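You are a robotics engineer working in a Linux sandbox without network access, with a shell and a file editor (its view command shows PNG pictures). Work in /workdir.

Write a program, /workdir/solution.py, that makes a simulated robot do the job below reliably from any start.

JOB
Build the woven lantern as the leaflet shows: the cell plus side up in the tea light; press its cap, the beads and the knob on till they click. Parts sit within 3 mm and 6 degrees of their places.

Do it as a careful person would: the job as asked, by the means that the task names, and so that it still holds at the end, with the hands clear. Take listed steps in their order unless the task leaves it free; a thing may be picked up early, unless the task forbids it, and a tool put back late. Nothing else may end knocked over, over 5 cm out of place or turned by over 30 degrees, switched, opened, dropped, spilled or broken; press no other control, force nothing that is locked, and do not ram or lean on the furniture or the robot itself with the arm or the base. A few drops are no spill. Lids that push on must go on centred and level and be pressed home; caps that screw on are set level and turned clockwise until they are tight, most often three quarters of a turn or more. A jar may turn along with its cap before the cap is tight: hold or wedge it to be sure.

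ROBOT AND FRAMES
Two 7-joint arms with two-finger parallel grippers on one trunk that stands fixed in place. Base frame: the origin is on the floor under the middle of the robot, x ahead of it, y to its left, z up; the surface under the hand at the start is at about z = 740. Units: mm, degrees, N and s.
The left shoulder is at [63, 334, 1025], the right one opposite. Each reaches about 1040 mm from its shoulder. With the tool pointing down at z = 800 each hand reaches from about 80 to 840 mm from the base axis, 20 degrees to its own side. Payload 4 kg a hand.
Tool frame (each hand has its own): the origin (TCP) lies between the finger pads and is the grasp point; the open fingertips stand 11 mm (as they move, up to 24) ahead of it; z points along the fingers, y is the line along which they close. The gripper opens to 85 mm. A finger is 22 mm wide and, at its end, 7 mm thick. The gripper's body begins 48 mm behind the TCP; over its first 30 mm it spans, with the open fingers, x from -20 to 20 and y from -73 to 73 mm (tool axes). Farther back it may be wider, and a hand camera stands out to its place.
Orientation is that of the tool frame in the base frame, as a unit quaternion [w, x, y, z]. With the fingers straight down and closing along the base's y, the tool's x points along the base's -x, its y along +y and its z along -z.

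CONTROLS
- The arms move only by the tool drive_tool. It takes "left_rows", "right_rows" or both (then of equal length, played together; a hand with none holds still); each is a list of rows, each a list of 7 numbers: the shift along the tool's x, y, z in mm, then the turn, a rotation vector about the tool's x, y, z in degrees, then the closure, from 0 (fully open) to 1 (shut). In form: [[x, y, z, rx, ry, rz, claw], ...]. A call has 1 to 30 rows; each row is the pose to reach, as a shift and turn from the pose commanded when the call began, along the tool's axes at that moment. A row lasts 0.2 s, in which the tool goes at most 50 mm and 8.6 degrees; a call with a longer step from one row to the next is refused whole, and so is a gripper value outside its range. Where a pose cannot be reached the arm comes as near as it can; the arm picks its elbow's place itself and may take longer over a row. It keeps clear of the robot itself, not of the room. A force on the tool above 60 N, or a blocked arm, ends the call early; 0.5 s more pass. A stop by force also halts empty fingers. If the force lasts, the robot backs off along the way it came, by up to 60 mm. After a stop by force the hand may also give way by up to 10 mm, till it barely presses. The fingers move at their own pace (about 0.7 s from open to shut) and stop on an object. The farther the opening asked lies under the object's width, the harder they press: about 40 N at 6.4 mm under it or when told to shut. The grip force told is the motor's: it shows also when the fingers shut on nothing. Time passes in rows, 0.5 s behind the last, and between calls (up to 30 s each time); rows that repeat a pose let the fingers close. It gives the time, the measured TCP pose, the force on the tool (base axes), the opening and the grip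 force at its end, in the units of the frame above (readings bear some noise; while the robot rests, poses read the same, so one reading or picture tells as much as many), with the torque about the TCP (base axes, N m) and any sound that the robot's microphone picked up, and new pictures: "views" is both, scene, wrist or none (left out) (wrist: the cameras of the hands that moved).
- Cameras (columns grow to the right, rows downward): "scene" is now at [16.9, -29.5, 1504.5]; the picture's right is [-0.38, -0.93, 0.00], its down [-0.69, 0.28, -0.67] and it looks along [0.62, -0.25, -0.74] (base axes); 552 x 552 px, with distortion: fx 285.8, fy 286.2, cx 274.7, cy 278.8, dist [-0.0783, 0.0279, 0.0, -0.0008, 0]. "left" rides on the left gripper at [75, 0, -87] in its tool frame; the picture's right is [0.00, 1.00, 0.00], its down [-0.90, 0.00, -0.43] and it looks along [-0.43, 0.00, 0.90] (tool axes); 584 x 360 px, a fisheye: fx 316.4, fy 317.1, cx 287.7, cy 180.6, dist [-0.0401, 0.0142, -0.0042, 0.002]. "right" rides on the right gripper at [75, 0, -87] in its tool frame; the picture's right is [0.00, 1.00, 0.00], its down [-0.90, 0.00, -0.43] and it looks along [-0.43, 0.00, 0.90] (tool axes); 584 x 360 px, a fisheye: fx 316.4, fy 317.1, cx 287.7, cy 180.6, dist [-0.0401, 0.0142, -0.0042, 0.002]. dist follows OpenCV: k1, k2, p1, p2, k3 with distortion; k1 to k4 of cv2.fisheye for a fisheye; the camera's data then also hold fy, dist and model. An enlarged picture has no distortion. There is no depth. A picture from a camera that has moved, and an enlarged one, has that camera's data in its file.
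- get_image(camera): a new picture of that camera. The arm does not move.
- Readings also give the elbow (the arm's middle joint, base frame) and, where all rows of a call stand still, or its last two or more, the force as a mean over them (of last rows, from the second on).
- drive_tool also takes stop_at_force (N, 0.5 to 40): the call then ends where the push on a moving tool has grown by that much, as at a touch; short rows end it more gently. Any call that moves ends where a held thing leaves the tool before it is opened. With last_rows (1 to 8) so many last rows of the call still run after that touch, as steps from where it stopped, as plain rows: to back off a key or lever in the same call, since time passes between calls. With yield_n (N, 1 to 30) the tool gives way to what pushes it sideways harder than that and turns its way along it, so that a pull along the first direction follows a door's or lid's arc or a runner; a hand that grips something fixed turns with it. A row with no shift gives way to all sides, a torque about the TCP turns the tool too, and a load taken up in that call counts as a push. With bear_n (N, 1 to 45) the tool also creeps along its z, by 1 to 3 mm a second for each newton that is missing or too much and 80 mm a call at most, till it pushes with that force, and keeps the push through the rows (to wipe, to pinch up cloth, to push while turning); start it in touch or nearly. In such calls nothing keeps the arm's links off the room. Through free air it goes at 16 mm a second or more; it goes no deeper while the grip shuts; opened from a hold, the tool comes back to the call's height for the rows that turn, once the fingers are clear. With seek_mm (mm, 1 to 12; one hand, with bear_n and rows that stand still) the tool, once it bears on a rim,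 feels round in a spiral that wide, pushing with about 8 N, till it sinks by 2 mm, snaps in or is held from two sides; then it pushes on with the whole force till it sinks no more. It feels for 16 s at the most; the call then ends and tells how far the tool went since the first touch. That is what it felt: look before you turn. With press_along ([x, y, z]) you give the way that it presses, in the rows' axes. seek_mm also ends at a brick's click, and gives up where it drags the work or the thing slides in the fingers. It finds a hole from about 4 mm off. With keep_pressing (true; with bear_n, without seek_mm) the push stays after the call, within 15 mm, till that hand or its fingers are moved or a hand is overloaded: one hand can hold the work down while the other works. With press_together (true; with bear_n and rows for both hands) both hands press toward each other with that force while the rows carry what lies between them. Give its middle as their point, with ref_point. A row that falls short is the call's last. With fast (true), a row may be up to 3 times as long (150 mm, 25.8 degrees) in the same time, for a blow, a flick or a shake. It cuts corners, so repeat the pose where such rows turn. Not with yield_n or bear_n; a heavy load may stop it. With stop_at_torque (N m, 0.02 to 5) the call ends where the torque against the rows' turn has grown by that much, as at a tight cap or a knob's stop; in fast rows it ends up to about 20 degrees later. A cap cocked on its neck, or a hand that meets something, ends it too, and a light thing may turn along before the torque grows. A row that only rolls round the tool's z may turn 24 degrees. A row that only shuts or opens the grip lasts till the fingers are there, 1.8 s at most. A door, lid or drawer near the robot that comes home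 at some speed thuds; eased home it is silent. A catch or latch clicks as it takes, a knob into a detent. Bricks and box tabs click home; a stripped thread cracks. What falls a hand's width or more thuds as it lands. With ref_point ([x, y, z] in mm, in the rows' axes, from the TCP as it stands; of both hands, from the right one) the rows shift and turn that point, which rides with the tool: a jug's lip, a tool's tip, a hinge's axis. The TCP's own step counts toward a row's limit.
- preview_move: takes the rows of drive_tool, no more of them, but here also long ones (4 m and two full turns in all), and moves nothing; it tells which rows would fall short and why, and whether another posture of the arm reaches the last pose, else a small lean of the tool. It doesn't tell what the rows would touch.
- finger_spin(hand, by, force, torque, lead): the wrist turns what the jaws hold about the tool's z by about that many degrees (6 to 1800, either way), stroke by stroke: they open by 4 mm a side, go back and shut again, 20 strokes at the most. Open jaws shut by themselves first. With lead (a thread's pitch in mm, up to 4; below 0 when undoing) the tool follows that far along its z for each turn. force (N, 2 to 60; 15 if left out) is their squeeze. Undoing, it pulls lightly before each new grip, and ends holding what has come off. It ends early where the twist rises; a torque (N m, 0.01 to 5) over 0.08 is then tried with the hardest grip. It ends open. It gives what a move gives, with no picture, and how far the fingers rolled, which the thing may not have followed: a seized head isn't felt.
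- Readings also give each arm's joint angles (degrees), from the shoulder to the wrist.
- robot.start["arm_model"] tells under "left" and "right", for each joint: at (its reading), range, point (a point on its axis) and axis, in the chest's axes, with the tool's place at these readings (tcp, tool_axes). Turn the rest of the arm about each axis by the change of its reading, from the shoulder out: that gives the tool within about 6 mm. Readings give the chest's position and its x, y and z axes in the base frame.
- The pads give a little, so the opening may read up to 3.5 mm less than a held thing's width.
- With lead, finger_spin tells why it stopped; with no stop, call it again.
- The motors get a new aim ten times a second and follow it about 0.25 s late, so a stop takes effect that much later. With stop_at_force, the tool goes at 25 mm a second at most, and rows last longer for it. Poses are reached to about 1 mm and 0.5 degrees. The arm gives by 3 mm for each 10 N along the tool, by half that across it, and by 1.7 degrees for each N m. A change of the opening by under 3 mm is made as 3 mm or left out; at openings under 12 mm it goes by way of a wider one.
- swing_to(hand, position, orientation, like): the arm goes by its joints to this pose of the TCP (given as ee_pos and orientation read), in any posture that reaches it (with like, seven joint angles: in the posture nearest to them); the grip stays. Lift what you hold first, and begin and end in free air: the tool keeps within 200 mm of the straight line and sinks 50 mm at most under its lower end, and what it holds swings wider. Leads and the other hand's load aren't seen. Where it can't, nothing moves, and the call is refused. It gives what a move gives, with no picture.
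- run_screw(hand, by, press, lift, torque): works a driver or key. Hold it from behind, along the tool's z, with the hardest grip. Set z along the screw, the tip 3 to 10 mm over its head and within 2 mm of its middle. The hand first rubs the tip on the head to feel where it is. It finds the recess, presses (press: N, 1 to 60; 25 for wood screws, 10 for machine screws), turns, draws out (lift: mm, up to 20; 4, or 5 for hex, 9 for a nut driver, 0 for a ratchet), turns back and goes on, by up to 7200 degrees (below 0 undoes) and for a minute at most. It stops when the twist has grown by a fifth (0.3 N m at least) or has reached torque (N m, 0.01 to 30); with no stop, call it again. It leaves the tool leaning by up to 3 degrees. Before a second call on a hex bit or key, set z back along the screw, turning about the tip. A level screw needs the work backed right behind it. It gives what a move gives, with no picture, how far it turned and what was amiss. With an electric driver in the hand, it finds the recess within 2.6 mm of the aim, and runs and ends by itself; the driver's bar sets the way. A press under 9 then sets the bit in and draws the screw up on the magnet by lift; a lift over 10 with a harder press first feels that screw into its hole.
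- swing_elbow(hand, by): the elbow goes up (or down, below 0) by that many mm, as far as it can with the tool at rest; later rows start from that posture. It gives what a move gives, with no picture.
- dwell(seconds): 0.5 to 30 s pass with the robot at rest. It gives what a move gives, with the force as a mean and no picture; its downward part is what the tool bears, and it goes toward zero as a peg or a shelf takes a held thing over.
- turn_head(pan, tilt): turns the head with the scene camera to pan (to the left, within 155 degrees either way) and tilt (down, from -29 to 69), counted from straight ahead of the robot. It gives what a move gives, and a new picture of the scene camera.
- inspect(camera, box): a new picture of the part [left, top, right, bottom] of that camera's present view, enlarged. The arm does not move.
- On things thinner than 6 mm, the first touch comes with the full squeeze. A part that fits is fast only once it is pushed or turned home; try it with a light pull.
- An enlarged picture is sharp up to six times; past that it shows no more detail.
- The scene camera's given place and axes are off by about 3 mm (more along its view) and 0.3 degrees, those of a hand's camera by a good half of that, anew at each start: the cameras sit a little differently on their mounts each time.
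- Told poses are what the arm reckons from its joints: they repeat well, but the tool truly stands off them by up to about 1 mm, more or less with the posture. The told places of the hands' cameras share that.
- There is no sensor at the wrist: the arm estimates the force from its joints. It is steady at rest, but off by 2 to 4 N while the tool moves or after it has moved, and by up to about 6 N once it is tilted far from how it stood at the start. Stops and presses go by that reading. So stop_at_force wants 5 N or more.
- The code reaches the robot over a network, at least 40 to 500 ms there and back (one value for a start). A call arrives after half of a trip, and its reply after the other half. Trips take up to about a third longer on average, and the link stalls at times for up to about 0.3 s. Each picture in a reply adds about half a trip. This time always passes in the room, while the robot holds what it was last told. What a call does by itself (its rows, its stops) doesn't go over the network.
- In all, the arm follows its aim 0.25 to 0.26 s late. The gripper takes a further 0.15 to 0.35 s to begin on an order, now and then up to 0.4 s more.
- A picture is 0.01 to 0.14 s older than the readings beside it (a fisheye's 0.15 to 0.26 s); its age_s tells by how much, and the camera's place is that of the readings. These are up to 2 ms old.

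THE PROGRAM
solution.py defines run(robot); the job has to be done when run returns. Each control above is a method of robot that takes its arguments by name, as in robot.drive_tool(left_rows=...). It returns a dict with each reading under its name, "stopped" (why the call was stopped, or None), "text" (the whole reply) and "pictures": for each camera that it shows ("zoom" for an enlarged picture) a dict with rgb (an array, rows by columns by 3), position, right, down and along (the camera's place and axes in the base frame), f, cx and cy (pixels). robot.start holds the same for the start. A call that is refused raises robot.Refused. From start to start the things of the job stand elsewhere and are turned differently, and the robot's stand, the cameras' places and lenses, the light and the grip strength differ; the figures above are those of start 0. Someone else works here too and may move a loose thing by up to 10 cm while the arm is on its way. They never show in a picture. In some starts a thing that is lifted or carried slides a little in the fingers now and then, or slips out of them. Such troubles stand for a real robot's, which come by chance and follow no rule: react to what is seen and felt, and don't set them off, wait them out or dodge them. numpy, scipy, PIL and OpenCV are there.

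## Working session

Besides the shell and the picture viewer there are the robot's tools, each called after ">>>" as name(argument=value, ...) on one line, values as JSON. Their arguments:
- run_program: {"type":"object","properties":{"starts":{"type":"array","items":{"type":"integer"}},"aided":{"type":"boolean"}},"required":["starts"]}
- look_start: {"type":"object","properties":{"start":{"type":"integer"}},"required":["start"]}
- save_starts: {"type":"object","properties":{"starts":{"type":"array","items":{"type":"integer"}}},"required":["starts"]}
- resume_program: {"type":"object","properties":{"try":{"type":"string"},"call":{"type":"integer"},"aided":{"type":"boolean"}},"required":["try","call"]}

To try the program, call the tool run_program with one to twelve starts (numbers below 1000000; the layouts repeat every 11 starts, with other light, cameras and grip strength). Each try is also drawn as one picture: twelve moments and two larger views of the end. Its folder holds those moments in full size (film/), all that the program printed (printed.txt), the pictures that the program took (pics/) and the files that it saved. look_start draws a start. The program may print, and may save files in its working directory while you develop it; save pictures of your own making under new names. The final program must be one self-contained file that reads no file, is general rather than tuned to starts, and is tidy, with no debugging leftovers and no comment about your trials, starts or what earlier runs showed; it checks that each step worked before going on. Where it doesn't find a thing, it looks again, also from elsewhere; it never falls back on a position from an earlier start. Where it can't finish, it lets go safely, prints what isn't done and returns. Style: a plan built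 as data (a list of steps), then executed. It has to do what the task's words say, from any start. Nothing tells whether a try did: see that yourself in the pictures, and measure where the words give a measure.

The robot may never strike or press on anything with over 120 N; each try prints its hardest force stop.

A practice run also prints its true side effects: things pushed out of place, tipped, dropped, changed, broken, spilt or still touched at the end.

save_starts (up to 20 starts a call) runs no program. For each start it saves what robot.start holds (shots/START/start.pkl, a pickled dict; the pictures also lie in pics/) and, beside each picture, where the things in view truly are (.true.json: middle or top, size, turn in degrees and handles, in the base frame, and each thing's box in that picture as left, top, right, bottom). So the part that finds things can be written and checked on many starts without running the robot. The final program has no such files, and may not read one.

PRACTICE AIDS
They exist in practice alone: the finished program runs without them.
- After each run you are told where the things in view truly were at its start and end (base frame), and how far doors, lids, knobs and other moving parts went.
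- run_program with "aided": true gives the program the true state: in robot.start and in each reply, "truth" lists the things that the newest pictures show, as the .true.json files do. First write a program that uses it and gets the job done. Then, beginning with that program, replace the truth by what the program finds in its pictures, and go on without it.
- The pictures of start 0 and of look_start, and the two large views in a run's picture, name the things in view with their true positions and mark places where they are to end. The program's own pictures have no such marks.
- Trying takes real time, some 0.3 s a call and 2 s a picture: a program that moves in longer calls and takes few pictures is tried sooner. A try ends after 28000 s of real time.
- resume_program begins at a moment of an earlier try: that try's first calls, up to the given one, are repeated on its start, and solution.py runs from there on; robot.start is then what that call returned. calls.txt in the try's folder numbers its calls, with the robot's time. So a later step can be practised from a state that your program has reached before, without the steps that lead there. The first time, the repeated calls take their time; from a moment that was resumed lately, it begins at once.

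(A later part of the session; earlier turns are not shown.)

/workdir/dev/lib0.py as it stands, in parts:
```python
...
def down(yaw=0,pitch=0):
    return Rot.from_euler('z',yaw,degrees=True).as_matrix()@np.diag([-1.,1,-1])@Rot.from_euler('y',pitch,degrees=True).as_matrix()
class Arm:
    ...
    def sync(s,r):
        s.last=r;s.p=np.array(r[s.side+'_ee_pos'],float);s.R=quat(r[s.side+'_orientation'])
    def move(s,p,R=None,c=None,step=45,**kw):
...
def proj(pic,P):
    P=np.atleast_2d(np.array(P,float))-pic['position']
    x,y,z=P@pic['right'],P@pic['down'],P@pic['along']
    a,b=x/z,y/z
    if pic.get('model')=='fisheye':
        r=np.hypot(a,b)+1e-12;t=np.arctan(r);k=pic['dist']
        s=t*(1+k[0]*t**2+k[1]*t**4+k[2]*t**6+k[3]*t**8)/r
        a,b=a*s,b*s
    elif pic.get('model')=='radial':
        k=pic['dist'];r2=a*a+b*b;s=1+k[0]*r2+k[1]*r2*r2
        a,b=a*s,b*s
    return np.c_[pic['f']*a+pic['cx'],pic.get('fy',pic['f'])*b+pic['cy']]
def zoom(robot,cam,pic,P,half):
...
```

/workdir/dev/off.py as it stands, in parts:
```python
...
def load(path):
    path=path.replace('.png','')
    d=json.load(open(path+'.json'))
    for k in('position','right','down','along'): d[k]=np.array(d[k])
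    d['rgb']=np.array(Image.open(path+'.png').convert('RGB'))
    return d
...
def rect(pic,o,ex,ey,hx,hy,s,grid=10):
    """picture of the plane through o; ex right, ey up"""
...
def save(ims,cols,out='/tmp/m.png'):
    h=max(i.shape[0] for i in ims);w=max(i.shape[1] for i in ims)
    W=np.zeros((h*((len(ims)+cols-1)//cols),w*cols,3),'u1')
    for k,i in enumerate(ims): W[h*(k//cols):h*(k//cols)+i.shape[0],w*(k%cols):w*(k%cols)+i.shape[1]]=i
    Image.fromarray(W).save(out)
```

View /tmp/m.png

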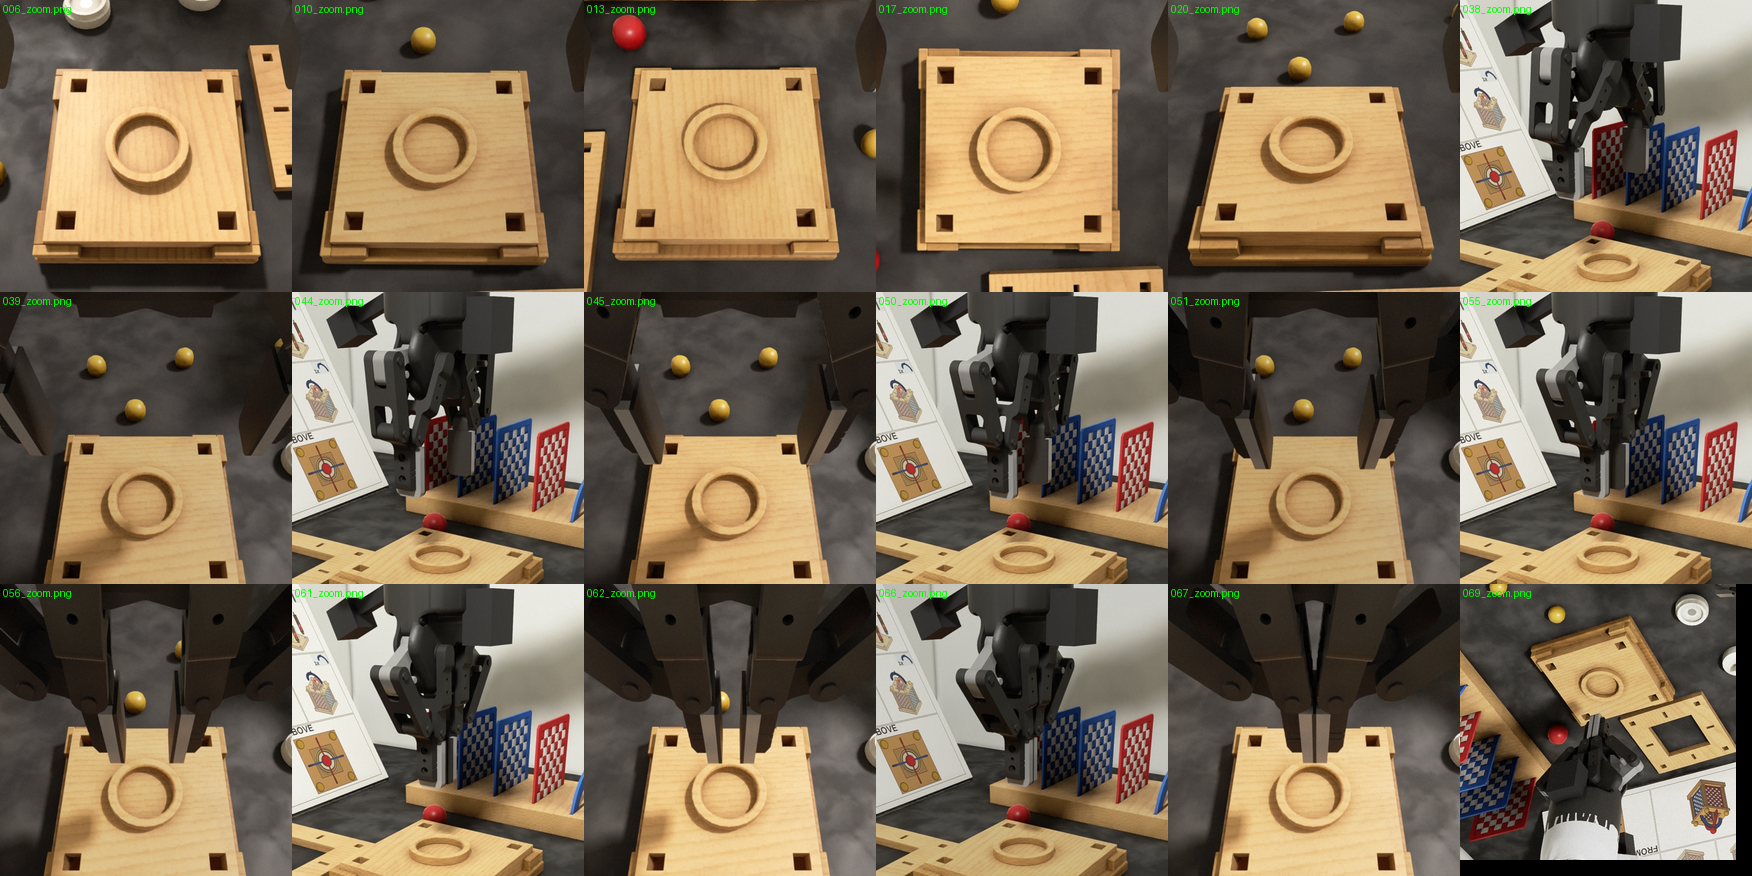

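```bash
cd /workdir; cat dev/lib0.py > solution.py; cat >> solution.py <<'E'
def run(robot):
    L=Arm(robot,'left');R=Arm(robot,'right')
    L.move([500,200,1050])
    R.move([500,-420,1020],down(90))
    L.move([500,150,1000],down(-60,-40))
    L.move([550,0,980],down(-90,-64.4))
    for yaw,c in ((90,0),(90,.7),(90,1),(180,1)):
        R.move([550,-300,900],down(yaw),c=c)
        robot.dwell(seconds=.5)
        pic=robot.get_image(camera='left')['pictures']['left']
        zoom(robot,'left',pic,R.p+[0,0,50],80)
        print(R.p)
    # dither test
    T=np.array([579,-371,860.])
    R.move(T,down(180))
    def rows(l): 
        r=robot.drive_tool(right_rows=[[*map(float,R.R.T@np.array(a,float)),0,0,0,1] for a in l]);R.sync(r)
        print((R.p-T).round(1),Rot.from_matrix(R.R@down(180).T).as_rotvec(degrees=True).round(2))
    print('hop')
    for k in range(6):
        e=T-R.p
        rows([e+[0,0,8],e+[0,0,8],e+[0,0,4],e,e])
    print('hop3')
    for k in range(6):
        e=T-R.p
        rows([e+[0,3,8],e+[0,3,8],e+[0,1.5,4],e,e])
    print('down')
    for k in range(8): rows([[0,0,-2],[0,0,-4],[0,0,-4]])
    R.move(T,down(180))
    print('dither')
    for k in range(6):
        e=T-R.p
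        rows([e+np.array([1,1,1])*a for a in (2,-1.6,1.2,-.9,.7,-.5,.3,0,0)])
    print('integr')
    for k in range(8):
        e=T-R.p
        rows([e,e])
E
```

```text
(no output)
```

>>> run_program(starts=[0])

```text
start 0: the program ran to its end; ended at 81 s after 56 calls; force stops 0; side effects: none; picture: runs/005_start0/film.png
truly, at the start (base frame, mm): tea light body middle [575.0, -280.0, 747.0], turned -9.0 degrees; coin cell middle [520.0, -227.0, 756.0], turned -90.0 degrees; paper shade middle [625.0, -165.0, 775.0], turned -63.0 degrees; grooved post middle [718.0, -140.0, 812.0], turned -90.0 degrees; grooved post middle [772.0, -140.0, 812.0], turned -90.0 degrees; grooved post middle [718.0, -194.0, 812.0], turned -90.0 degrees; grooved post middle [772.0, -194.0, 812.0], turned -90.0 degrees; red woven panel middle [617.0, -627.0, 795.0], turned -90.0 degrees; blue woven panel middle [663.0, -627.0, 795.0], turned -90.0 degrees; red woven panel middle [755.0, -627.0, 795.0], turned -90.0 degrees; blue woven panel middle [709.0, -627.0, 795.0], turned -90.0 degrees; top frame middle [764.0, -377.0, 744.0], turned 2.0 degrees; red card arch middle [525.0, -627.0, 774.0], turned -90.0 degrees; blue card arch middle [571.0, -627.0, 778.0], turned -90.0 degrees; flame cap middle [670.0, -258.0, 755.0], turned -49.0 degrees; gold bead middle [463.0, -468.0, 749.0], turned -97.0 degrees
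truly, at the end (base frame, mm): tea light body middle [575.0, -280.0, 747.0], turned -9.0 degrees; coin cell middle [520.0, -227.0, 756.0], turned -90.0 degrees; paper shade middle [625.0, -165.0, 775.0], turned -63.0 degrees; grooved post middle [718.0, -140.0, 812.0], turned -90.0 degrees; grooved post middle [772.0, -140.0, 812.0], turned -90.0 degrees; grooved post middle [718.0, -194.0, 812.0], turned -90.0 degrees; grooved post middle [772.0, -194.0, 812.0], turned -90.0 degrees; red woven panel middle [617.0, -627.0, 795.0], turned -90.0 degrees; blue woven panel middle [663.0, -627.0, 795.0], turned -90.0 degrees; red woven panel middle [755.0, -627.0, 795.0], turned -90.0 degrees; blue woven panel middle [709.0, -627.0, 795.0], turned -90.0 degrees; top frame middle [764.0, -377.0, 744.0], turned 2.0 degrees; red card arch middle [525.0, -627.0, 774.0], turned -90.0 degrees; blue card arch middle [571.0, -627.0, 778.0], turned -90.0 degrees; flame cap middle [670.0, -258.0, 755.0], turned -49.0 degrees; gold bead middle [463.0, -468.0, 749.0], turned -97.0 degrees
 899.8]
right -> [ 550. -300.  900.] [550.1, -300.3, 900.8] [0.0, -0.4, -0.4] [9.7, 32.4, 9.8, 90.6, -6.2, 57.4, -88.0] None 15.5 w 25.6 0.0 dR [-0.16 -0.16  0.  ]
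zoom [ 550.1 -300.3  950.8] 241 225 3.26 times; it has an f, cx and cy of its own 1030.1 466.5 122.7 (584, 584, 3)
[ 550.1 -300.3  900.8]
right -> [ 550. -300.  900.] [550.1, -300.1, 899.5] [-0.1, -0.6, -0.1] [9.6, 32.5, 9.8, 90.7, -6.3, 57.2, -87.9] None 18.3 w 0.0 32.6 dR [ 0.08 -0.08  0.  ]
zoom [ 550.1 -300.1  949.5] 241 225 3.26 times; it has an f, cx and cy of its own 1030.9 466.3 125.8 (584, 584, 3)
[ 550.1 -300.1  899.5]
right -> [ 550. -300.  900.] [550.3, -299.8, 899.9] [-0.5, -2.2, 1.0] [-5.6, 33.6, -14.1, 89.7, 9.1, 57.8, -11.3] None 23.2 w 0.0 32.2 dR [ 0.11 -0.   -0.23]
zoom [ 550.3 -299.8  949.9] 242 225 3.26 times; it has an f, cx and cy of its own 1030.1 466.0 124.5 (584, 584, 3)
[ 550.3 -299.8  899.9]
right -> [ 579. -371.  860.] [579.0, -371.4, 860.5] [-0.5, -0.9, 0.5] [-12.3, 39.9, -12.9, 86.0, 10.1, 55.4, -3.1] None 26.4 w 0.0 32.2 dR [0.   0.11 0.34]
hop
[ 0.4  0.6 -0.3] [-0.11  0.11  0.34]
[-0.6 -0.5  0.1] [-0.11  0.11  0.34]
[0.7 0.3 0. ] [-0.11  0.11  0.34]
[-0.8 -0.4  0.3] [-0.11  0.11  0.34]
[ 0.6  0.5 -0.2] [-0.11  0.11  0.34]
[-0.5  0.1 -0.3] [-0.11  0.11  0.34]
hop3
[ 0.  -0.8 -0.3] [-0.11  0.11  0.23]
[-0.1  0.2  0.6] [-0.11  0.11  0.23]
[-0.2  0.5 -0.2] [-0.11  0.11  0.23]
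[ 0.4  0.2 -0.2] [-0.11  0.11  0.34]
[-0.2 -0.8  0.1] [-0.11  0.11  0.23]
[0.6 0.2 0.2] [-0.11  0.11  0.23]
down
[ 0.4  0.5 -3.6] [-0.11  0.11  0.34]
[ 0.8  0.6 -8. ] [-0.11  0.11  0.34]
[  0.5   0.5 -12.2] [-0.11  0.11  0.34]
[  0.4   0.5 -15.7] [-0.11  0.11  0.34]
[  0.2   0.4 -20.4] [-0.11  0.11  0.34]
[  0.5   0.3 -23.9] [-0.11  0.11  0.34]
[  0.5   0.5 -27.9] [-0.11  0.11  0.34]
[  0.3   0.6 -32.4] [-0.11  0.23  0.23]
right -> [ 579. -371.  860.] [579.1, -371.5, 860.7] [-0.4, -2.3, -0.1] [-12.1, 39.6, -12.0, 86.4, 9.0, 54.7, -2.5] None 57.8 w 0.0 32.3 dR [ 0.23 -0.34 -0.11]
dither
[-0.5 -0.1 -0.3] [ 0.23 -0.34 -0.11]
[0.3 0.6 0.1] [ 0.23 -0.34 -0.11]
[ 0.2 -0.1  0. ] [ 0.23 -0.34 -0.11]
[-0.2  0.1  0.2] [ 0.23 -0.34 -0.11]
[-0.2 -0.6 -0.4] [ 0.23 -0.34 -0.11]
[-0.2 -0.1  0.2] [ 0.23 -0.23 -0.11]
integr
[-0.2 -0.1  0.3] [ 0.23 -0.34 -0.11]
[ 0.3  0.8 -0.7] [ 0.23 -0.23 -0.11]
[ 0.  -0.2  0. ] [ 0.23 -0.34 -0.11]
[ 0.  -0.2  0. ] [ 0.23 -0.34 -0.11]
[ 0.  -0.2  0. ] [ 0.23 -0.34 -0.11]
[ 0.  -0.2  0. ] [ 0.23 -0.34 -0.11]
[ 0.  -0.2  0. ] [ 0.23 -0.34 -0.11]
[0.3 0.7 0.3] [ 0.23 -0.34 -0.11]
```

```bash
cd /workdir; grep -A1 ^zoom runs/005_start0/printed.txt | grep '^\['; cat > /tmp/a.py <<'E'
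import sys,glob,re;sys.path.insert(0,'/workdir/dev')
from off import *
L=open('/workdir/runs/005_start0/printed.txt').read().split('\n')
ps=[np.array(L[i+1].strip('[]').split(),float) for i,l in enumerate(L) if l.startswith('zoom')]
ims=[rect(load(f),p+[0,0,50],[1,0,0],[0,0,1],100,80,4) for f,p in zip(sorted(glob.glob('/workdir/runs/005_start0/pics/*zoom.png')),ps)]
save([(255*(i/255.)**.6).astype('u1') for i in ims],2)
E
python3 /tmp/a.py
```

```text
[ 550.1 -299.5  899.8]
[ 550.1 -300.3  900.8]
[ 550.1 -300.1  899.5]
[ 550.3 -299.8  899.9]
```

View /tmp/m.png

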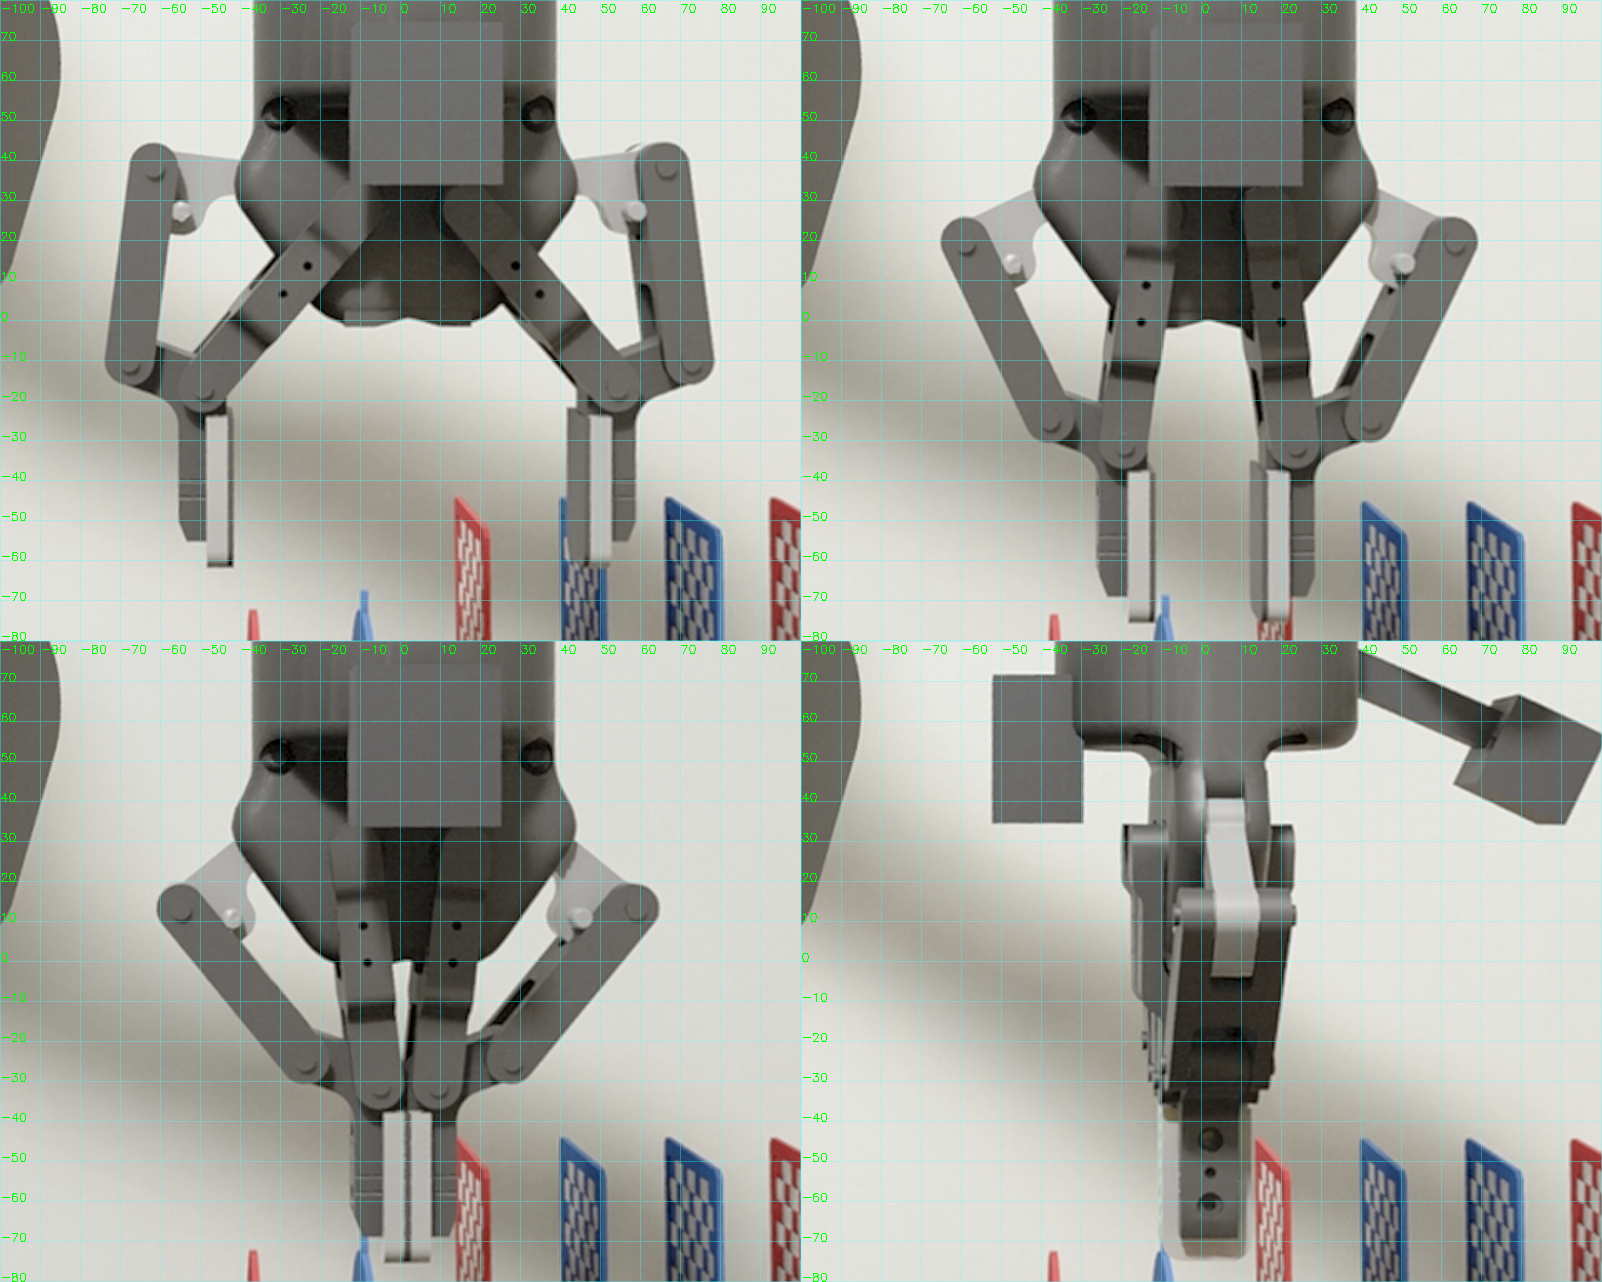

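```bash
mkdir -p /workdir/src; cd /workdir; cat > src/10_geometry.py <<'E'
import cv2
import numpy as np
from scipy.optimize import least_squares
from scipy.spatial import ConvexHull
from scipy.spatial.transform import Rotation


class Trouble(Exception):
    """A step did not go as planned."""


# ---------------------------------------------------------------- poses (4 x 4, mm and degrees)

def pose(position=(0, 0, 0), turn=(0, 0, 0)):
    """The pose with this position and this rotation vector."""
    T = np.eye(4)
    T[:3, :3] = Rotation.from_rotvec(np.array(turn, float), degrees=True).as_matrix()
    T[:3, 3] = position
    return T


def shift(x=0.0, y=0.0, z=0.0):
    return pose((x, y, z))


def turned(x=0.0, y=0.0, z=0.0):
    return pose(turn=(x, y, z))


def inv(T):
    return np.linalg.inv(T)


def apply(T, points):
    return np.asarray(points, float) @ T[:3, :3].T + T[:3, 3]


def turn_of(T):
    return Rotation.from_matrix(T[:3, :3]).as_rotvec(degrees=True)


def yaw_of(T):
    return float(np.degrees(np.arctan2(T[1, 0], T[0, 0])))


def lean_of(T):
    return float(np.degrees(np.arccos(np.clip(T[2, 2], -1, 1))))


def at(T, position):
    """T's orientation at another position."""
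    T = T.copy()
    T[:3, 3] = position
    return T


def between(A, B, share):
    """The pose that lies this share of the way from A to B."""
    return at(A @ pose(turn=share * turn_of(inv(A) @ B)), A[:3, 3] + share * (B[:3, 3] - A[:3, 3]))


def norm(v):
    return np.linalg.norm(v, axis=-1)


def unit(v):
    v = np.asarray(v, float)
    return v / np.maximum(norm(v), 1e-9)[..., None]


def wrap(angle, period=360.0):
    return (angle + period / 2) % period - period / 2


E
cat > src/20_shapes.py <<'E'
# ---------------------------------------------------------------- shapes

class Shape:
    """A thing as the cameras see it: its edges, and convex solids that hide what lies behind them."""

    def __init__(self):
        self.points, self.tangents = np.zeros((0, 3)), np.zeros((0, 3))
        self.solids, self.walls, self.balls = [], [], []

    def line(self, corners, step, closed=False):
        corners = np.array(corners, float)
        ends = np.roll(corners, -1, axis=0) if closed else corners[1:]
        for a, b in zip(corners, ends):
            count = max(1, int(round(norm(b - a) / step)))
            share = (np.arange(count)[:, None] + 0.75) / (count + 0.5)
            self.points = np.vstack([self.points, a + share * (b - a)])
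            self.tangents = np.vstack([self.tangents, np.tile(unit(b - a), (count, 1))])
        return self

    def rectangle(self, x, y, z, half_x, half_y, step):
        return self.line([(x + i * half_x, y + j * half_y, z) for i, j in CORNERS], step, closed=True)

    def circle(self, radius, z, count=48):
        rim = ring(count)
        self.points = np.vstack([self.points, radius * rim + (0, 0, z)])
        self.tangents = np.vstack([self.tangents, np.cross(UP, rim)])
        return self

    def solid(self, corners):
        self.solids.append(np.unique(ConvexHull(corners).equations.round(6), axis=0))
        return self

    def box(self, xs, ys, zs):
        return self.solid([(x, y, z) for x in xs for y in ys for z in zs])

    def drum(self, radius, low, high, step=None):
        """An upright cylinder; with a step, its two outlines count as edges."""
        if step:
            self.walls.append((radius, np.arange(low + step, high - step / 2, step)))
        return self.solid(np.vstack([radius * ring(24) + (0, 0, z) for z in (low, high)]))

    def ball(self, radius, z):
        self.balls.append((radius, z))
        return self.solid(np.vstack([radius * np.cos(a) * ring(10) + (0, 0, max(0, z + radius * np.sin(a)))
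                                     for a in np.radians([-55, -25, 0, 25, 50, 75])]))

    def edges(self, eye):
        """Points and directions of the edges and outlines, for an eye in the shape's own frame."""
        points, tangents = [self.points], [self.tangents]
        for radius, heights in self.walls:
            if norm(eye[:2]) > 1.2 * radius:
                for side in (-1, 1):
                    angle = np.arctan2(eye[1], eye[0]) + side * np.arccos(radius / norm(eye[:2]))
                    points.append([(radius * np.cos(angle), radius * np.sin(angle), z) for z in heights])
                    tangents.append(np.tile(UP, (len(heights), 1)))
        for radius, z in self.balls:
            sight = eye - (0, 0, z)
            a = unit(np.cross(sight, (0.01, 0.02, 1)))
            b = unit(np.cross(sight, a))
            rim = ring(60) @ np.array([a, b, UP])
            near = (radius / norm(sight)) ** 2
            outline = (0, 0, z) + near * sight + radius * np.sqrt(1 - near) * rim
            points.append(outline[outline[:, 2] > 1])
            tangents.append(np.cross(unit(sight), rim)[outline[:, 2] > 1])
        return np.vstack(points), np.vstack(tangents)

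    def hides(self, points, eye, margin):
        """Which points (in the shape's frame) its solids, grown by the margin, hide from the eye."""
        hidden = np.zeros(len(points), bool)
        for planes in self.solids:
            height = points @ planes[:, :3].T + planes[:, 3] - margin
            rate = (eye - points) @ planes[:, :3].T
            rate[np.abs(rate) < 1e-9] = 1e-9
            cut = -height / rate
            enter = np.where(rate < 0, cut, 0).max(axis=1).clip(0)
            leave = np.where(rate > 0, cut, 1).min(axis=1).clip(None, 1)
            hidden |= enter < leave
        return hidden


def ring(count):
    angle = np.arange(count) * 2 * np.pi / count
    return np.column_stack([np.cos(angle), np.sin(angle), np.zeros(count)])


UP = np.array([0.0, 0.0, 1.0])
CORNERS = ((1, 1), (-1, 1), (-1, -1), (1, -1))


E
cat > src/30_vision.py <<'E'
# ---------------------------------------------------------------- pictures and fitting

class View:
    """A picture with its camera; mount is the correction to the camera's told pose."""

    def __init__(self, picture, mount=np.eye(4)):
        self.rgb = np.ascontiguousarray(picture["rgb"], np.uint8)
        self.told = pose(picture["position"])
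        axes = np.column_stack([picture["right"], picture["down"], picture["along"]])
        self.told[:3, :3] = Rotation.from_matrix(axes).as_matrix()
        self.camera = self.told @ mount
        self.focal = np.array([picture["f"], picture.get("fy") or picture["f"]])
        self.centre = np.array([picture["cx"], picture["cy"]])
        self.model, self.dist = picture.get("model"), picture.get("dist")
        self._slopes = {}

    @property
    def eye(self):
        return self.camera[:3, 3]

    def project(self, points):
        local = (np.asarray(points, float) - self.eye) @ self.camera[:3, :3]
        flat = local[..., :2] / np.maximum(local[..., 2:], 1e-3)
        if self.model:
            r, k = np.maximum(norm(flat)[..., None], 1e-9), self.dist
            if self.model == "fisheye":
                t = np.arctan(r)
                flat = flat * t * (1 + k[0] * t ** 2 + k[1] * t ** 4 + k[2] * t ** 6 + k[3] * t ** 8) / r
            else:
                flat = flat * (1 + k[0] * r ** 2 + k[1] * r ** 4)
        return flat * self.focal + self.centre

    def contains(self, pixels, border=3):
        size = np.array(self.rgb.shape[1::-1])
        return ((pixels >= border) & (pixels <= size - 1 - border)).all(axis=-1)

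    def slopes(self, blur):
        """The gradients of the three colours along columns and rows, scaled so that a step gives its height."""
        if blur not in self._slopes:
            tones = cv2.GaussianBlur(self.rgb.astype(np.float32), (0, 0), blur)
            gain = np.sqrt(2 * np.pi * (blur ** 2 + 1)) / 8 * 140 / (40 + tones.mean(axis=2, keepdims=True))
            self._slopes[blur] = [(cv2.Sobel(tones, cv2.CV_32F, *way) * gain).astype(np.float32)
                                  for way in ((1, 0), (0, 1))]
        return self._slopes[blur]

    def normals(self, points, tangents):
        along = unit(self.project(points + 0.1 * tangents) - self.project(points))
        return np.column_stack([-along[:, 1], along[:, 0]])

    def edge_score(self, pixels, normals, blur):
        """How much the picture looks like an edge with these normals at these pixels, from 0 to 1."""
        gx, gy = (sample(g, pixels) for g in self.slopes(blur))
        nx, ny = normals[:, :1].astype(np.float32), normals[:, 1:].astype(np.float32)
        step = (norm(gx * nx + gy * ny) - 1.5 * norm(gy * nx - gx * ny)).clip(0)
        return step / (step + 30)

    def match(self, points, tangents, reach):
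        """For each model edge point, the nearest clear edge along its normal: pixels, normals, weights."""
        pixels, normals = self.project(points), self.normals(points, tangents)
        along = np.column_stack([normals[:, 1], -normals[:, 0]])
        offsets = np.arange(-reach - 1, reach + 1.1, 0.5)
        profile = 0
        for aside in (-2, 0, 2):
            where = (pixels + aside * along)[:, None] + offsets[:, None] * normals[:, None]
            gx, gy = (sample(g, where, cv2.INTER_CUBIC) for g in self.slopes(1.0))
            profile = profile + (gx * normals[:, None, :1] + gy * normals[:, None, 1:]) / 3
        step = norm(profile)
        before, here, after = step[:, :-4], step[:, 2:-2], step[:, 4:]
        peak = (here >= step[:, 1:-3]) & (here > step[:, 3:-1]) & (here > 10)
        merit = peak * here / (here + 40) * np.exp(-0.5 * (offsets[2:-2] / (0.7 * reach)) ** 2)
        index = np.arange(len(points)), merit.argmax(axis=1)
        a, b, c = before[index], here[index], after[index]
        found = offsets[2:-2][index[1]] + np.clip(0.5 * (c - a) / np.maximum(2 * b - a - c, 1e-6), -0.5, 0.5)
        return pixels + found[:, None] * normals, normals, (merit[index] > 0) * b / (b + 40)


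def sample(image, pixels, method=cv2.INTER_LINEAR):
    pixels = np.clip(pixels, -1e4, 1e4).astype(np.float32)
    return cv2.remap(image, pixels[..., 0], pixels[..., 1], method)


def visible_edges(shape, T, view, others=()):
    """The edge points and directions of a shape at T, in its own frame, that nothing hides in this view."""
    eye = apply(inv(T), view.eye)
    points, tangents = shape.edges(eye)
    world = apply(T, points)
    shown = view.contains(view.project(world)) & ~shape.hides(points, eye, -0.15)
    shown &= norm(np.cross(tangents, unit(eye - points))) > 0.12
    for other, U in others:
        shown &= ~other.hides(apply(inv(U), world), apply(inv(U), view.eye), 0.3)
    return points[shown], tangents[shown]


def moved(T, change):
    return T @ pose(change[:3], change[3:])


def search_pose(shape, guess, spread, views, others):
    """The change of the guessed pose, within about twice the spread, that puts most edges on edges."""
    clouds = []
    for view in views:
        points, tangents = visible_edges(shape, guess, view, others)
        thin = slice(None, None, len(points) // 160 + 1)
        points, tangents = points[thin], tangents[thin]
        if len(points):
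            pixels = view.project(apply(guess, points))
            rates = np.array([view.project(apply(moved(guess, 0.1 * axis), points)) - pixels
                              for axis in np.eye(6)]) / 0.1
            clouds.append((view, pixels, view.normals(apply(guess, points), tangents @ guess[:3, :3].T), rates))
    if not clouds:
        return np.zeros(6)
    gain = np.sqrt(np.mean(np.concatenate([norm(c[3]) ** 2 for c in clouds], axis=1), axis=1)) + 1e-6
    random = np.random.default_rng(0)
    changes = random.uniform(-2, 2, (4000, 6)) * spread
    changes[:800] *= 0.4
    for blur, keep, copies in ((3.0, 60, 25), (2.0, 30, 30), (1.5, 15, 30), (1.0, 1, 0)):
        score = sum(view.edge_score(pixels + np.tensordot(changes, rates, 1), normals, blur).sum(axis=1)
                    for view, pixels, normals, rates in clouds)
        score *= 1 - 0.01 * ((changes / np.maximum(spread, 1e-6)) ** 2).sum(axis=1)
        best = changes[np.argsort(-score)[:keep]]
        scatter = random.normal(size=(keep * copies, 6)) * np.minimum(0.5 * spread, 0.8 * blur / gain)
        changes = np.vstack([best, np.repeat(best, copies, axis=0) + scatter])
    return changes[0]


def misfit(view, points, match):
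    """Weighted, softly limited distances in pixels of projected points from their matched edges."""
    pixels, normals, weights = match
    gap = ((view.project(points) - pixels) * normals).sum(axis=1)
    return weights * np.sign(gap) * np.sqrt(np.log1p(gap ** 2))


def agreement(view, points, tangents):
    """Which model edge points have an edge of the picture close by."""
    if not len(points):
        return np.zeros(0, bool)
    pixels, _, weights = view.match(points, tangents, 4)
    slack = np.maximum(1.2, 0.25 * view.focal[0] / norm(points - view.eye))
    return (weights > 0.25) & (norm(pixels - view.project(points)) < slack)


def fit(shape, guess, spread, views, others=()):
    """The pose of a shape near a guess, and the share of its edges that the pictures bear out.

    spread tells how unsure the guess is along and about the shape's own axes; others may hide it."""
    spread = np.array(spread, float)
    free = spread > 0
    change = search_pose(shape, guess, spread, views, others)
    for reach in (6, 4, 3):
        T = moved(guess, change)
        edges = [(view, *visible_edges(shape, T, view, others)) for view in views]
        edges = [edge for edge in edges if len(edge[1])]
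        if sum(len(points) for _, points, _ in edges) < 12:
            return guess, 0.0
        matches = [view.match(apply(T, points), tangents @ T[:3, :3].T, reach) for view, points, tangents in edges]

        def residuals(values):
            change[free] = values
            U = moved(guess, change)
            return np.concatenate([values / spread[free]] + [
                0.5 * misfit(view, apply(U, points), match) for (view, points, _), match in zip(edges, matches)])

        change[free] = least_squares(residuals, change[free], x_scale=spread[free], max_nfev=15).x
    T = moved(guess, change)
    borne = [agreement(view, apply(T, points), tangents @ T[:3, :3].T) for view, points, tangents in edges]
    return T, float(np.concatenate(borne).mean())


E
cat > dev/core.py <<'E'
import glob,json,sys,time
from PIL import Image
for _f in sorted(glob.glob('/workdir/src/[0-9]*.py')): exec(compile(open(_f).read(),_f,'exec'))
np.set_printoptions(precision=2,suppress=True,linewidth=170)
def loadpic(path):
    path=path.replace('.png','')
    d=json.load(open(path+'.json'))
    d['rgb']=np.array(Image.open(path+'.png').convert('RGB'))
    return d
def rundir(run): return glob.glob(f'/workdir/runs/{run:03d}_*')[0]
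def V(run,n,mount=np.eye(4)):
    return View(loadpic(glob.glob(rundir(run)+f'/pics/{n:03d}_*.png')[0]),mount)
def overlay(view,items,others=(),sc=1):
    im=cv2.resize(view.rgb,None,fx=sc,fy=sc,interpolation=cv2.INTER_CUBIC)
    for shape,T in items:
        p,t=visible_edges(shape,T,view,others)
        if not len(p): continue
        ok=agreement(view,apply(T,p),t@T[:3,:3].T)
        for (u,v),k in zip(view.project(apply(T,p)),ok):
            cv2.circle(im,(int(((u+.5)*sc-.5)*16),int(((v+.5)*sc-.5)*16)),16,(0,255,0) if k else (255,0,255),-1,cv2.LINE_AA,4)
    return im
def save(ims,cols,out='/tmp/m.png',sc=1):
    if sc!=1: ims=[cv2.resize(i,None,fx=sc,fy=sc,interpolation=cv2.INTER_AREA if sc<1 else cv2.INTER_CUBIC) for i in ims]
    h=max(i.shape[0] for i in ims);w=max(i.shape[1] for i in ims)
    W=np.zeros((h*((len(ims)+cols-1)//cols),w*cols,3),'u1')
    for k,i in enumerate(ims): W[h*(k//cols):h*(k//cols)+i.shape[0],w*(k%cols):w*(k%cols)+i.shape[1]]=i
    Image.fromarray(W).save(out)
def rect(view,o,ex,ey,hx,hy,s,grid=10,gamma=1):
    o,ex,ey=map(lambda a:np.array(a,float),(o,ex,ey))
    a,b=np.meshgrid(np.arange(-hx*s,hx*s+1)/s,-np.arange(-hy*s,hy*s+1)/s)
    im=sample(view.rgb,view.project(o+a[...,None]*ex+b[...,None]*ey),cv2.INTER_CUBIC)
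    im=(255*(im/255.)**gamma).astype('u1')
    ov=im.copy()
    if grid:
        for g in np.arange(-(hx//grid)*grid,hx+.1,grid): cv2.line(ov,(int((g+hx)*s),0),(int((g+hx)*s),9999),(0,255,255),1)
        for g in np.arange(-(hy//grid)*grid,hy+.1,grid): cv2.line(ov,(0,int((hy-g)*s)),(9999,int((hy-g)*s)),(0,255,255),1)
        im=cv2.addWeighted(im,.7,ov,.3,0)
        for g in np.arange(-(hx//grid)*grid,hx+.1,grid): cv2.putText(im,'%g'%g,(int((g+hx)*s),12),0,.4,(0,255,0))
        for g in np.arange(-(hy//grid)*grid,hy+.1,grid): cv2.putText(im,'%g'%g,(0,int((hy-g)*s)),0,.4,(0,255,0))
    return im
def p6(T): return np.r_[T[:3,3],turn_of(T)].round(2)
E
cat > /tmp/a.py <<'E'
exec(open('/workdir/dev/core.py').read())
def base(h=5.25,sp=46,half=58,ro=25.7,rz=5):
    s=Shape()
    for i,j in CORNERS: s.rectangle(i*sp,j*sp,0,h,h,h/3)
    s.rectangle(0,0,0,half,half,half/10)
    s.circle(ro,rz)
    return s
vs=[V(4,n) for n in (6,10,13,17,20)]
T0=pose((625,-417,764))
ms=[]
for v in vs:
    t=time.time();T,q=fit(base(),T0,[2,2,2,.3,.3,1],[v]);print(p6(T),q,time.time()-t)
    s=base();ms.append(v.match(apply(T,s.points),s.tangents@T[:3,:3].T,3))
for use in ([0,1,2,3,4],[0,1,2,3],[0,1,2]):
  def res(x):
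    s=base(*x[10:]);T=pose(x[6:9],(0,0,x[9]));r=[x[:3]/2,x[3:6]/.2,[(x[11]-46)*100]]
    for k in use:
        v=vs[k];v.camera=v.told@pose(x[:3],x[3:6]);r.append(misfit(v,apply(T,s.points),ms[k])*.3)
    return np.concatenate(r)
  x=least_squares(res,np.r_[np.zeros(6),625,-417,764,0,5.25,46,58,25.7,5]).x;print(x)
  for v in vs:
    v.camera=v.told@pose(x[:3],x[3:6])
    T,q=fit(base(*x[10:]),pose(x[6:9],(0,0,x[9])),[1,1,1,0,0,1],[v]);print('   ',p6(T),q)
E
python3 /tmp/a.py
```

```text
[ 625.33 -419.13  766.08   -0.11   -0.04   -0.08] 0.8392857142857143 0.19551968574523926
[ 627.66 -418.55  766.45   -0.04   -0.14   -0.09] 0.8482142857142857 0.1594867706298828
[ 627.18 -416.47  766.36    0.     -0.03   -0.11] 0.8258928571428571 0.16300225257873535
[ 627.15 -418.73  767.04   -0.03   -0.06   -0.07] 0.9866071428571429 0.16292095184326172
[ 627.78 -418.64  765.86   -0.06   -0.14   -0.04] 0.8125 0.15792417526245117
[  -0.68    0.37    1.45   -0.13   -0.05   -0.    626.24 -417.77  765.45   -0.1     5.11   46.     58.02   25.41    6.9 ]
    [ 626.24 -417.76  765.27    0.      0.     -0.08] 0.9196428571428571
    [ 626.25 -417.66  765.54    0.      0.     -0.12] 0.9732142857142857
    [ 626.29 -417.75  765.54    0.      0.     -0.12] 0.9732142857142857
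    [ 626.22 -417.84  765.66    0.      0.     -0.08] 0.9910714285714286
    [ 626.15 -417.74  765.33    0.      0.     -0.09] 0.9508928571428571
[  -0.74    0.52    1.45   -0.09   -0.04    0.01  626.24 -417.78  765.47   -0.1     5.11   46.     58.01   25.41    6.93]
    [ 626.25 -417.74  765.25    0.      0.     -0.09] 0.9196428571428571
    [ 626.23 -417.66  765.51    0.      0.     -0.12] 0.9732142857142857
    [ 626.29 -417.76  765.52    0.      0.     -0.12] 0.96875
    [ 626.22 -417.84  765.66    0.      0.     -0.09] 0.9910714285714286
    [ 626.12 -417.74  765.31    0.      0.     -0.09] 0.9508928571428571
[  -0.71    0.97    0.48   -0.09   -0.04    0.    626.25 -417.76  766.46   -0.11    5.11   46.     58.02   25.4     6.94]
    [ 626.22 -417.76  766.3     0.      0.     -0.08] 0.9241071428571429
    [ 626.25 -417.67  766.57    0.      0.     -0.12] 0.9732142857142857
    [ 626.3  -417.75  766.57    0.      0.     -0.12] 0.9732142857142857
    [ 625.8  -417.86  766.63    0.      0.     -0.08] 0.9910714285714286
    [ 626.4  -417.75  766.31    0.      0.     -0.09] 0.9508928571428571
```

```bash
cd /workdir; cat >> dev/core.py <<'E'
M0=pose((-.70,.42,1.45),(-.11,-.045,0))
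def fitdims(make,dims,T,views,dof=(0,1),others=(),reaches=(8,5,3,3)):
    x=np.r_[np.zeros(len(dof)),dims].astype(float);n=len(dof)
    def TT(x):
        c=np.zeros(6);c[list(dof)]=x[:n];return moved(T,c)
    for reach in reaches:
        s=make(*x[n:]);U=TT(x);data=[]
        for v in views:
            eye=apply(inv(U),v.eye);p,t=s.edges(eye);w=apply(U,p)
            k=v.contains(v.project(w))&~s.hides(p,eye,-.15)
            for o,W in others: k&=~o.hides(apply(inv(W),w),apply(inv(W),v.eye),.3)
            data.append((v,eye,k,v.match(w[k],t[k]@U[:3,:3].T,reach)))
        def res(y):
            s=make(*y[n:]);return np.concatenate([misfit(v,apply(TT(y),s.edges(eye)[0][k]),m) for v,eye,k,m in data]+[(y-x)*.05])
        x=least_squares(res,x,diff_step=None,jac=lambda y:np.array([(res(y+.01*e)-res(y))/.01 for e in np.eye(len(y))]).T,max_nfev=10).x
    print(p6(TT(x)),x[n:]);return make(*x[n:]),TT(x)
E
cat > /tmp/a.py <<'E'
exec(open('/workdir/dev/core.py').read())
ims=[]
def go(make,dims,p,ns):
    vs=[V(3,n,M0) for n in ns]
    T,q=fit(make(*dims),pose(p),[1.5,1.5,1,0,0,0],vs)
    s,T=fitdims(make,dims,T,vs,dof=(0,1,2) if len(vs)>1 else (0,1),reaches=(6,4,3))
    ims.extend(overlay(v,[(s,T)]) for v in vs)
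go(lambda r1,z1,r2,r3,r4,z4:Shape().drum(r1,0,z1).drum(r2,z1,14).circle(r1,0).circle(r1,z1).circle(r2,14).circle(r3,14),[19,9,16.3,13.8,5,9],(576,-280.5,741),(27,30))
go(lambda r,z:Shape().circle(r,0),[5,0],(576,-280.5,750),(27,30))
go(lambda r,h,r2,z2:Shape().drum(r,0,h).circle(r,0).circle(r,h).circle(r2,z2),[12.25,5,18,-10],(521,-227.5,755),(34,37))
go(lambda r,h:Shape().drum(r,0,h).circle(r,0).circle(r,h),[19.3,11],(671,-258.5,741),(41,))
go(lambda r,h,ri:Shape().drum(r,0,h).circle(r,0).circle(r,h).circle(ri,h),[28.5,70,26.5],(626,-165.5,741),(44,48))
save(ims,3,sc=.8)
v=V(3,55,M0)
i1=rect(v,[524.5,-627.5,776],[0,-1,0],[0,0,1],55,30,8,5)
i2=rect(v,[570.5,-627.5,786],[0,-1,0],[0,0,1],55,30,8,5)
i3=rect(V(3,67,M0),[765,-377.5,749],[.035,-1,0],[1,.035,0],62,62,7,5)
i4=rect(V(3,74,M0),[712,-194.5,865],[0,-1,0],[0,0,1],20,20,16,2)
save([i1,i2,i3,i4],2,'/tmp/m2.png')
E
python3 /tmp/a.py
```

```text
[ 576.38 -280.33  739.49    0.      0.      0.  ] [19.08  8.74 16.52 13.74  5.    9.  ]
[ 576.36 -280.31  749.64    0.      0.      0.  ] [4.95 0.  ]
[ 521.67 -227.49  754.29    0.      0.      0.  ] [ 12.24   4.58  18.01 -10.43]
[ 669.33 -258.75  741.45    0.      0.      0.  ] [19.37 10.88]
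[ 626.47 -165.18  740.29    0.      0.      0.  ] [28.3  69.85 26.  ]
```

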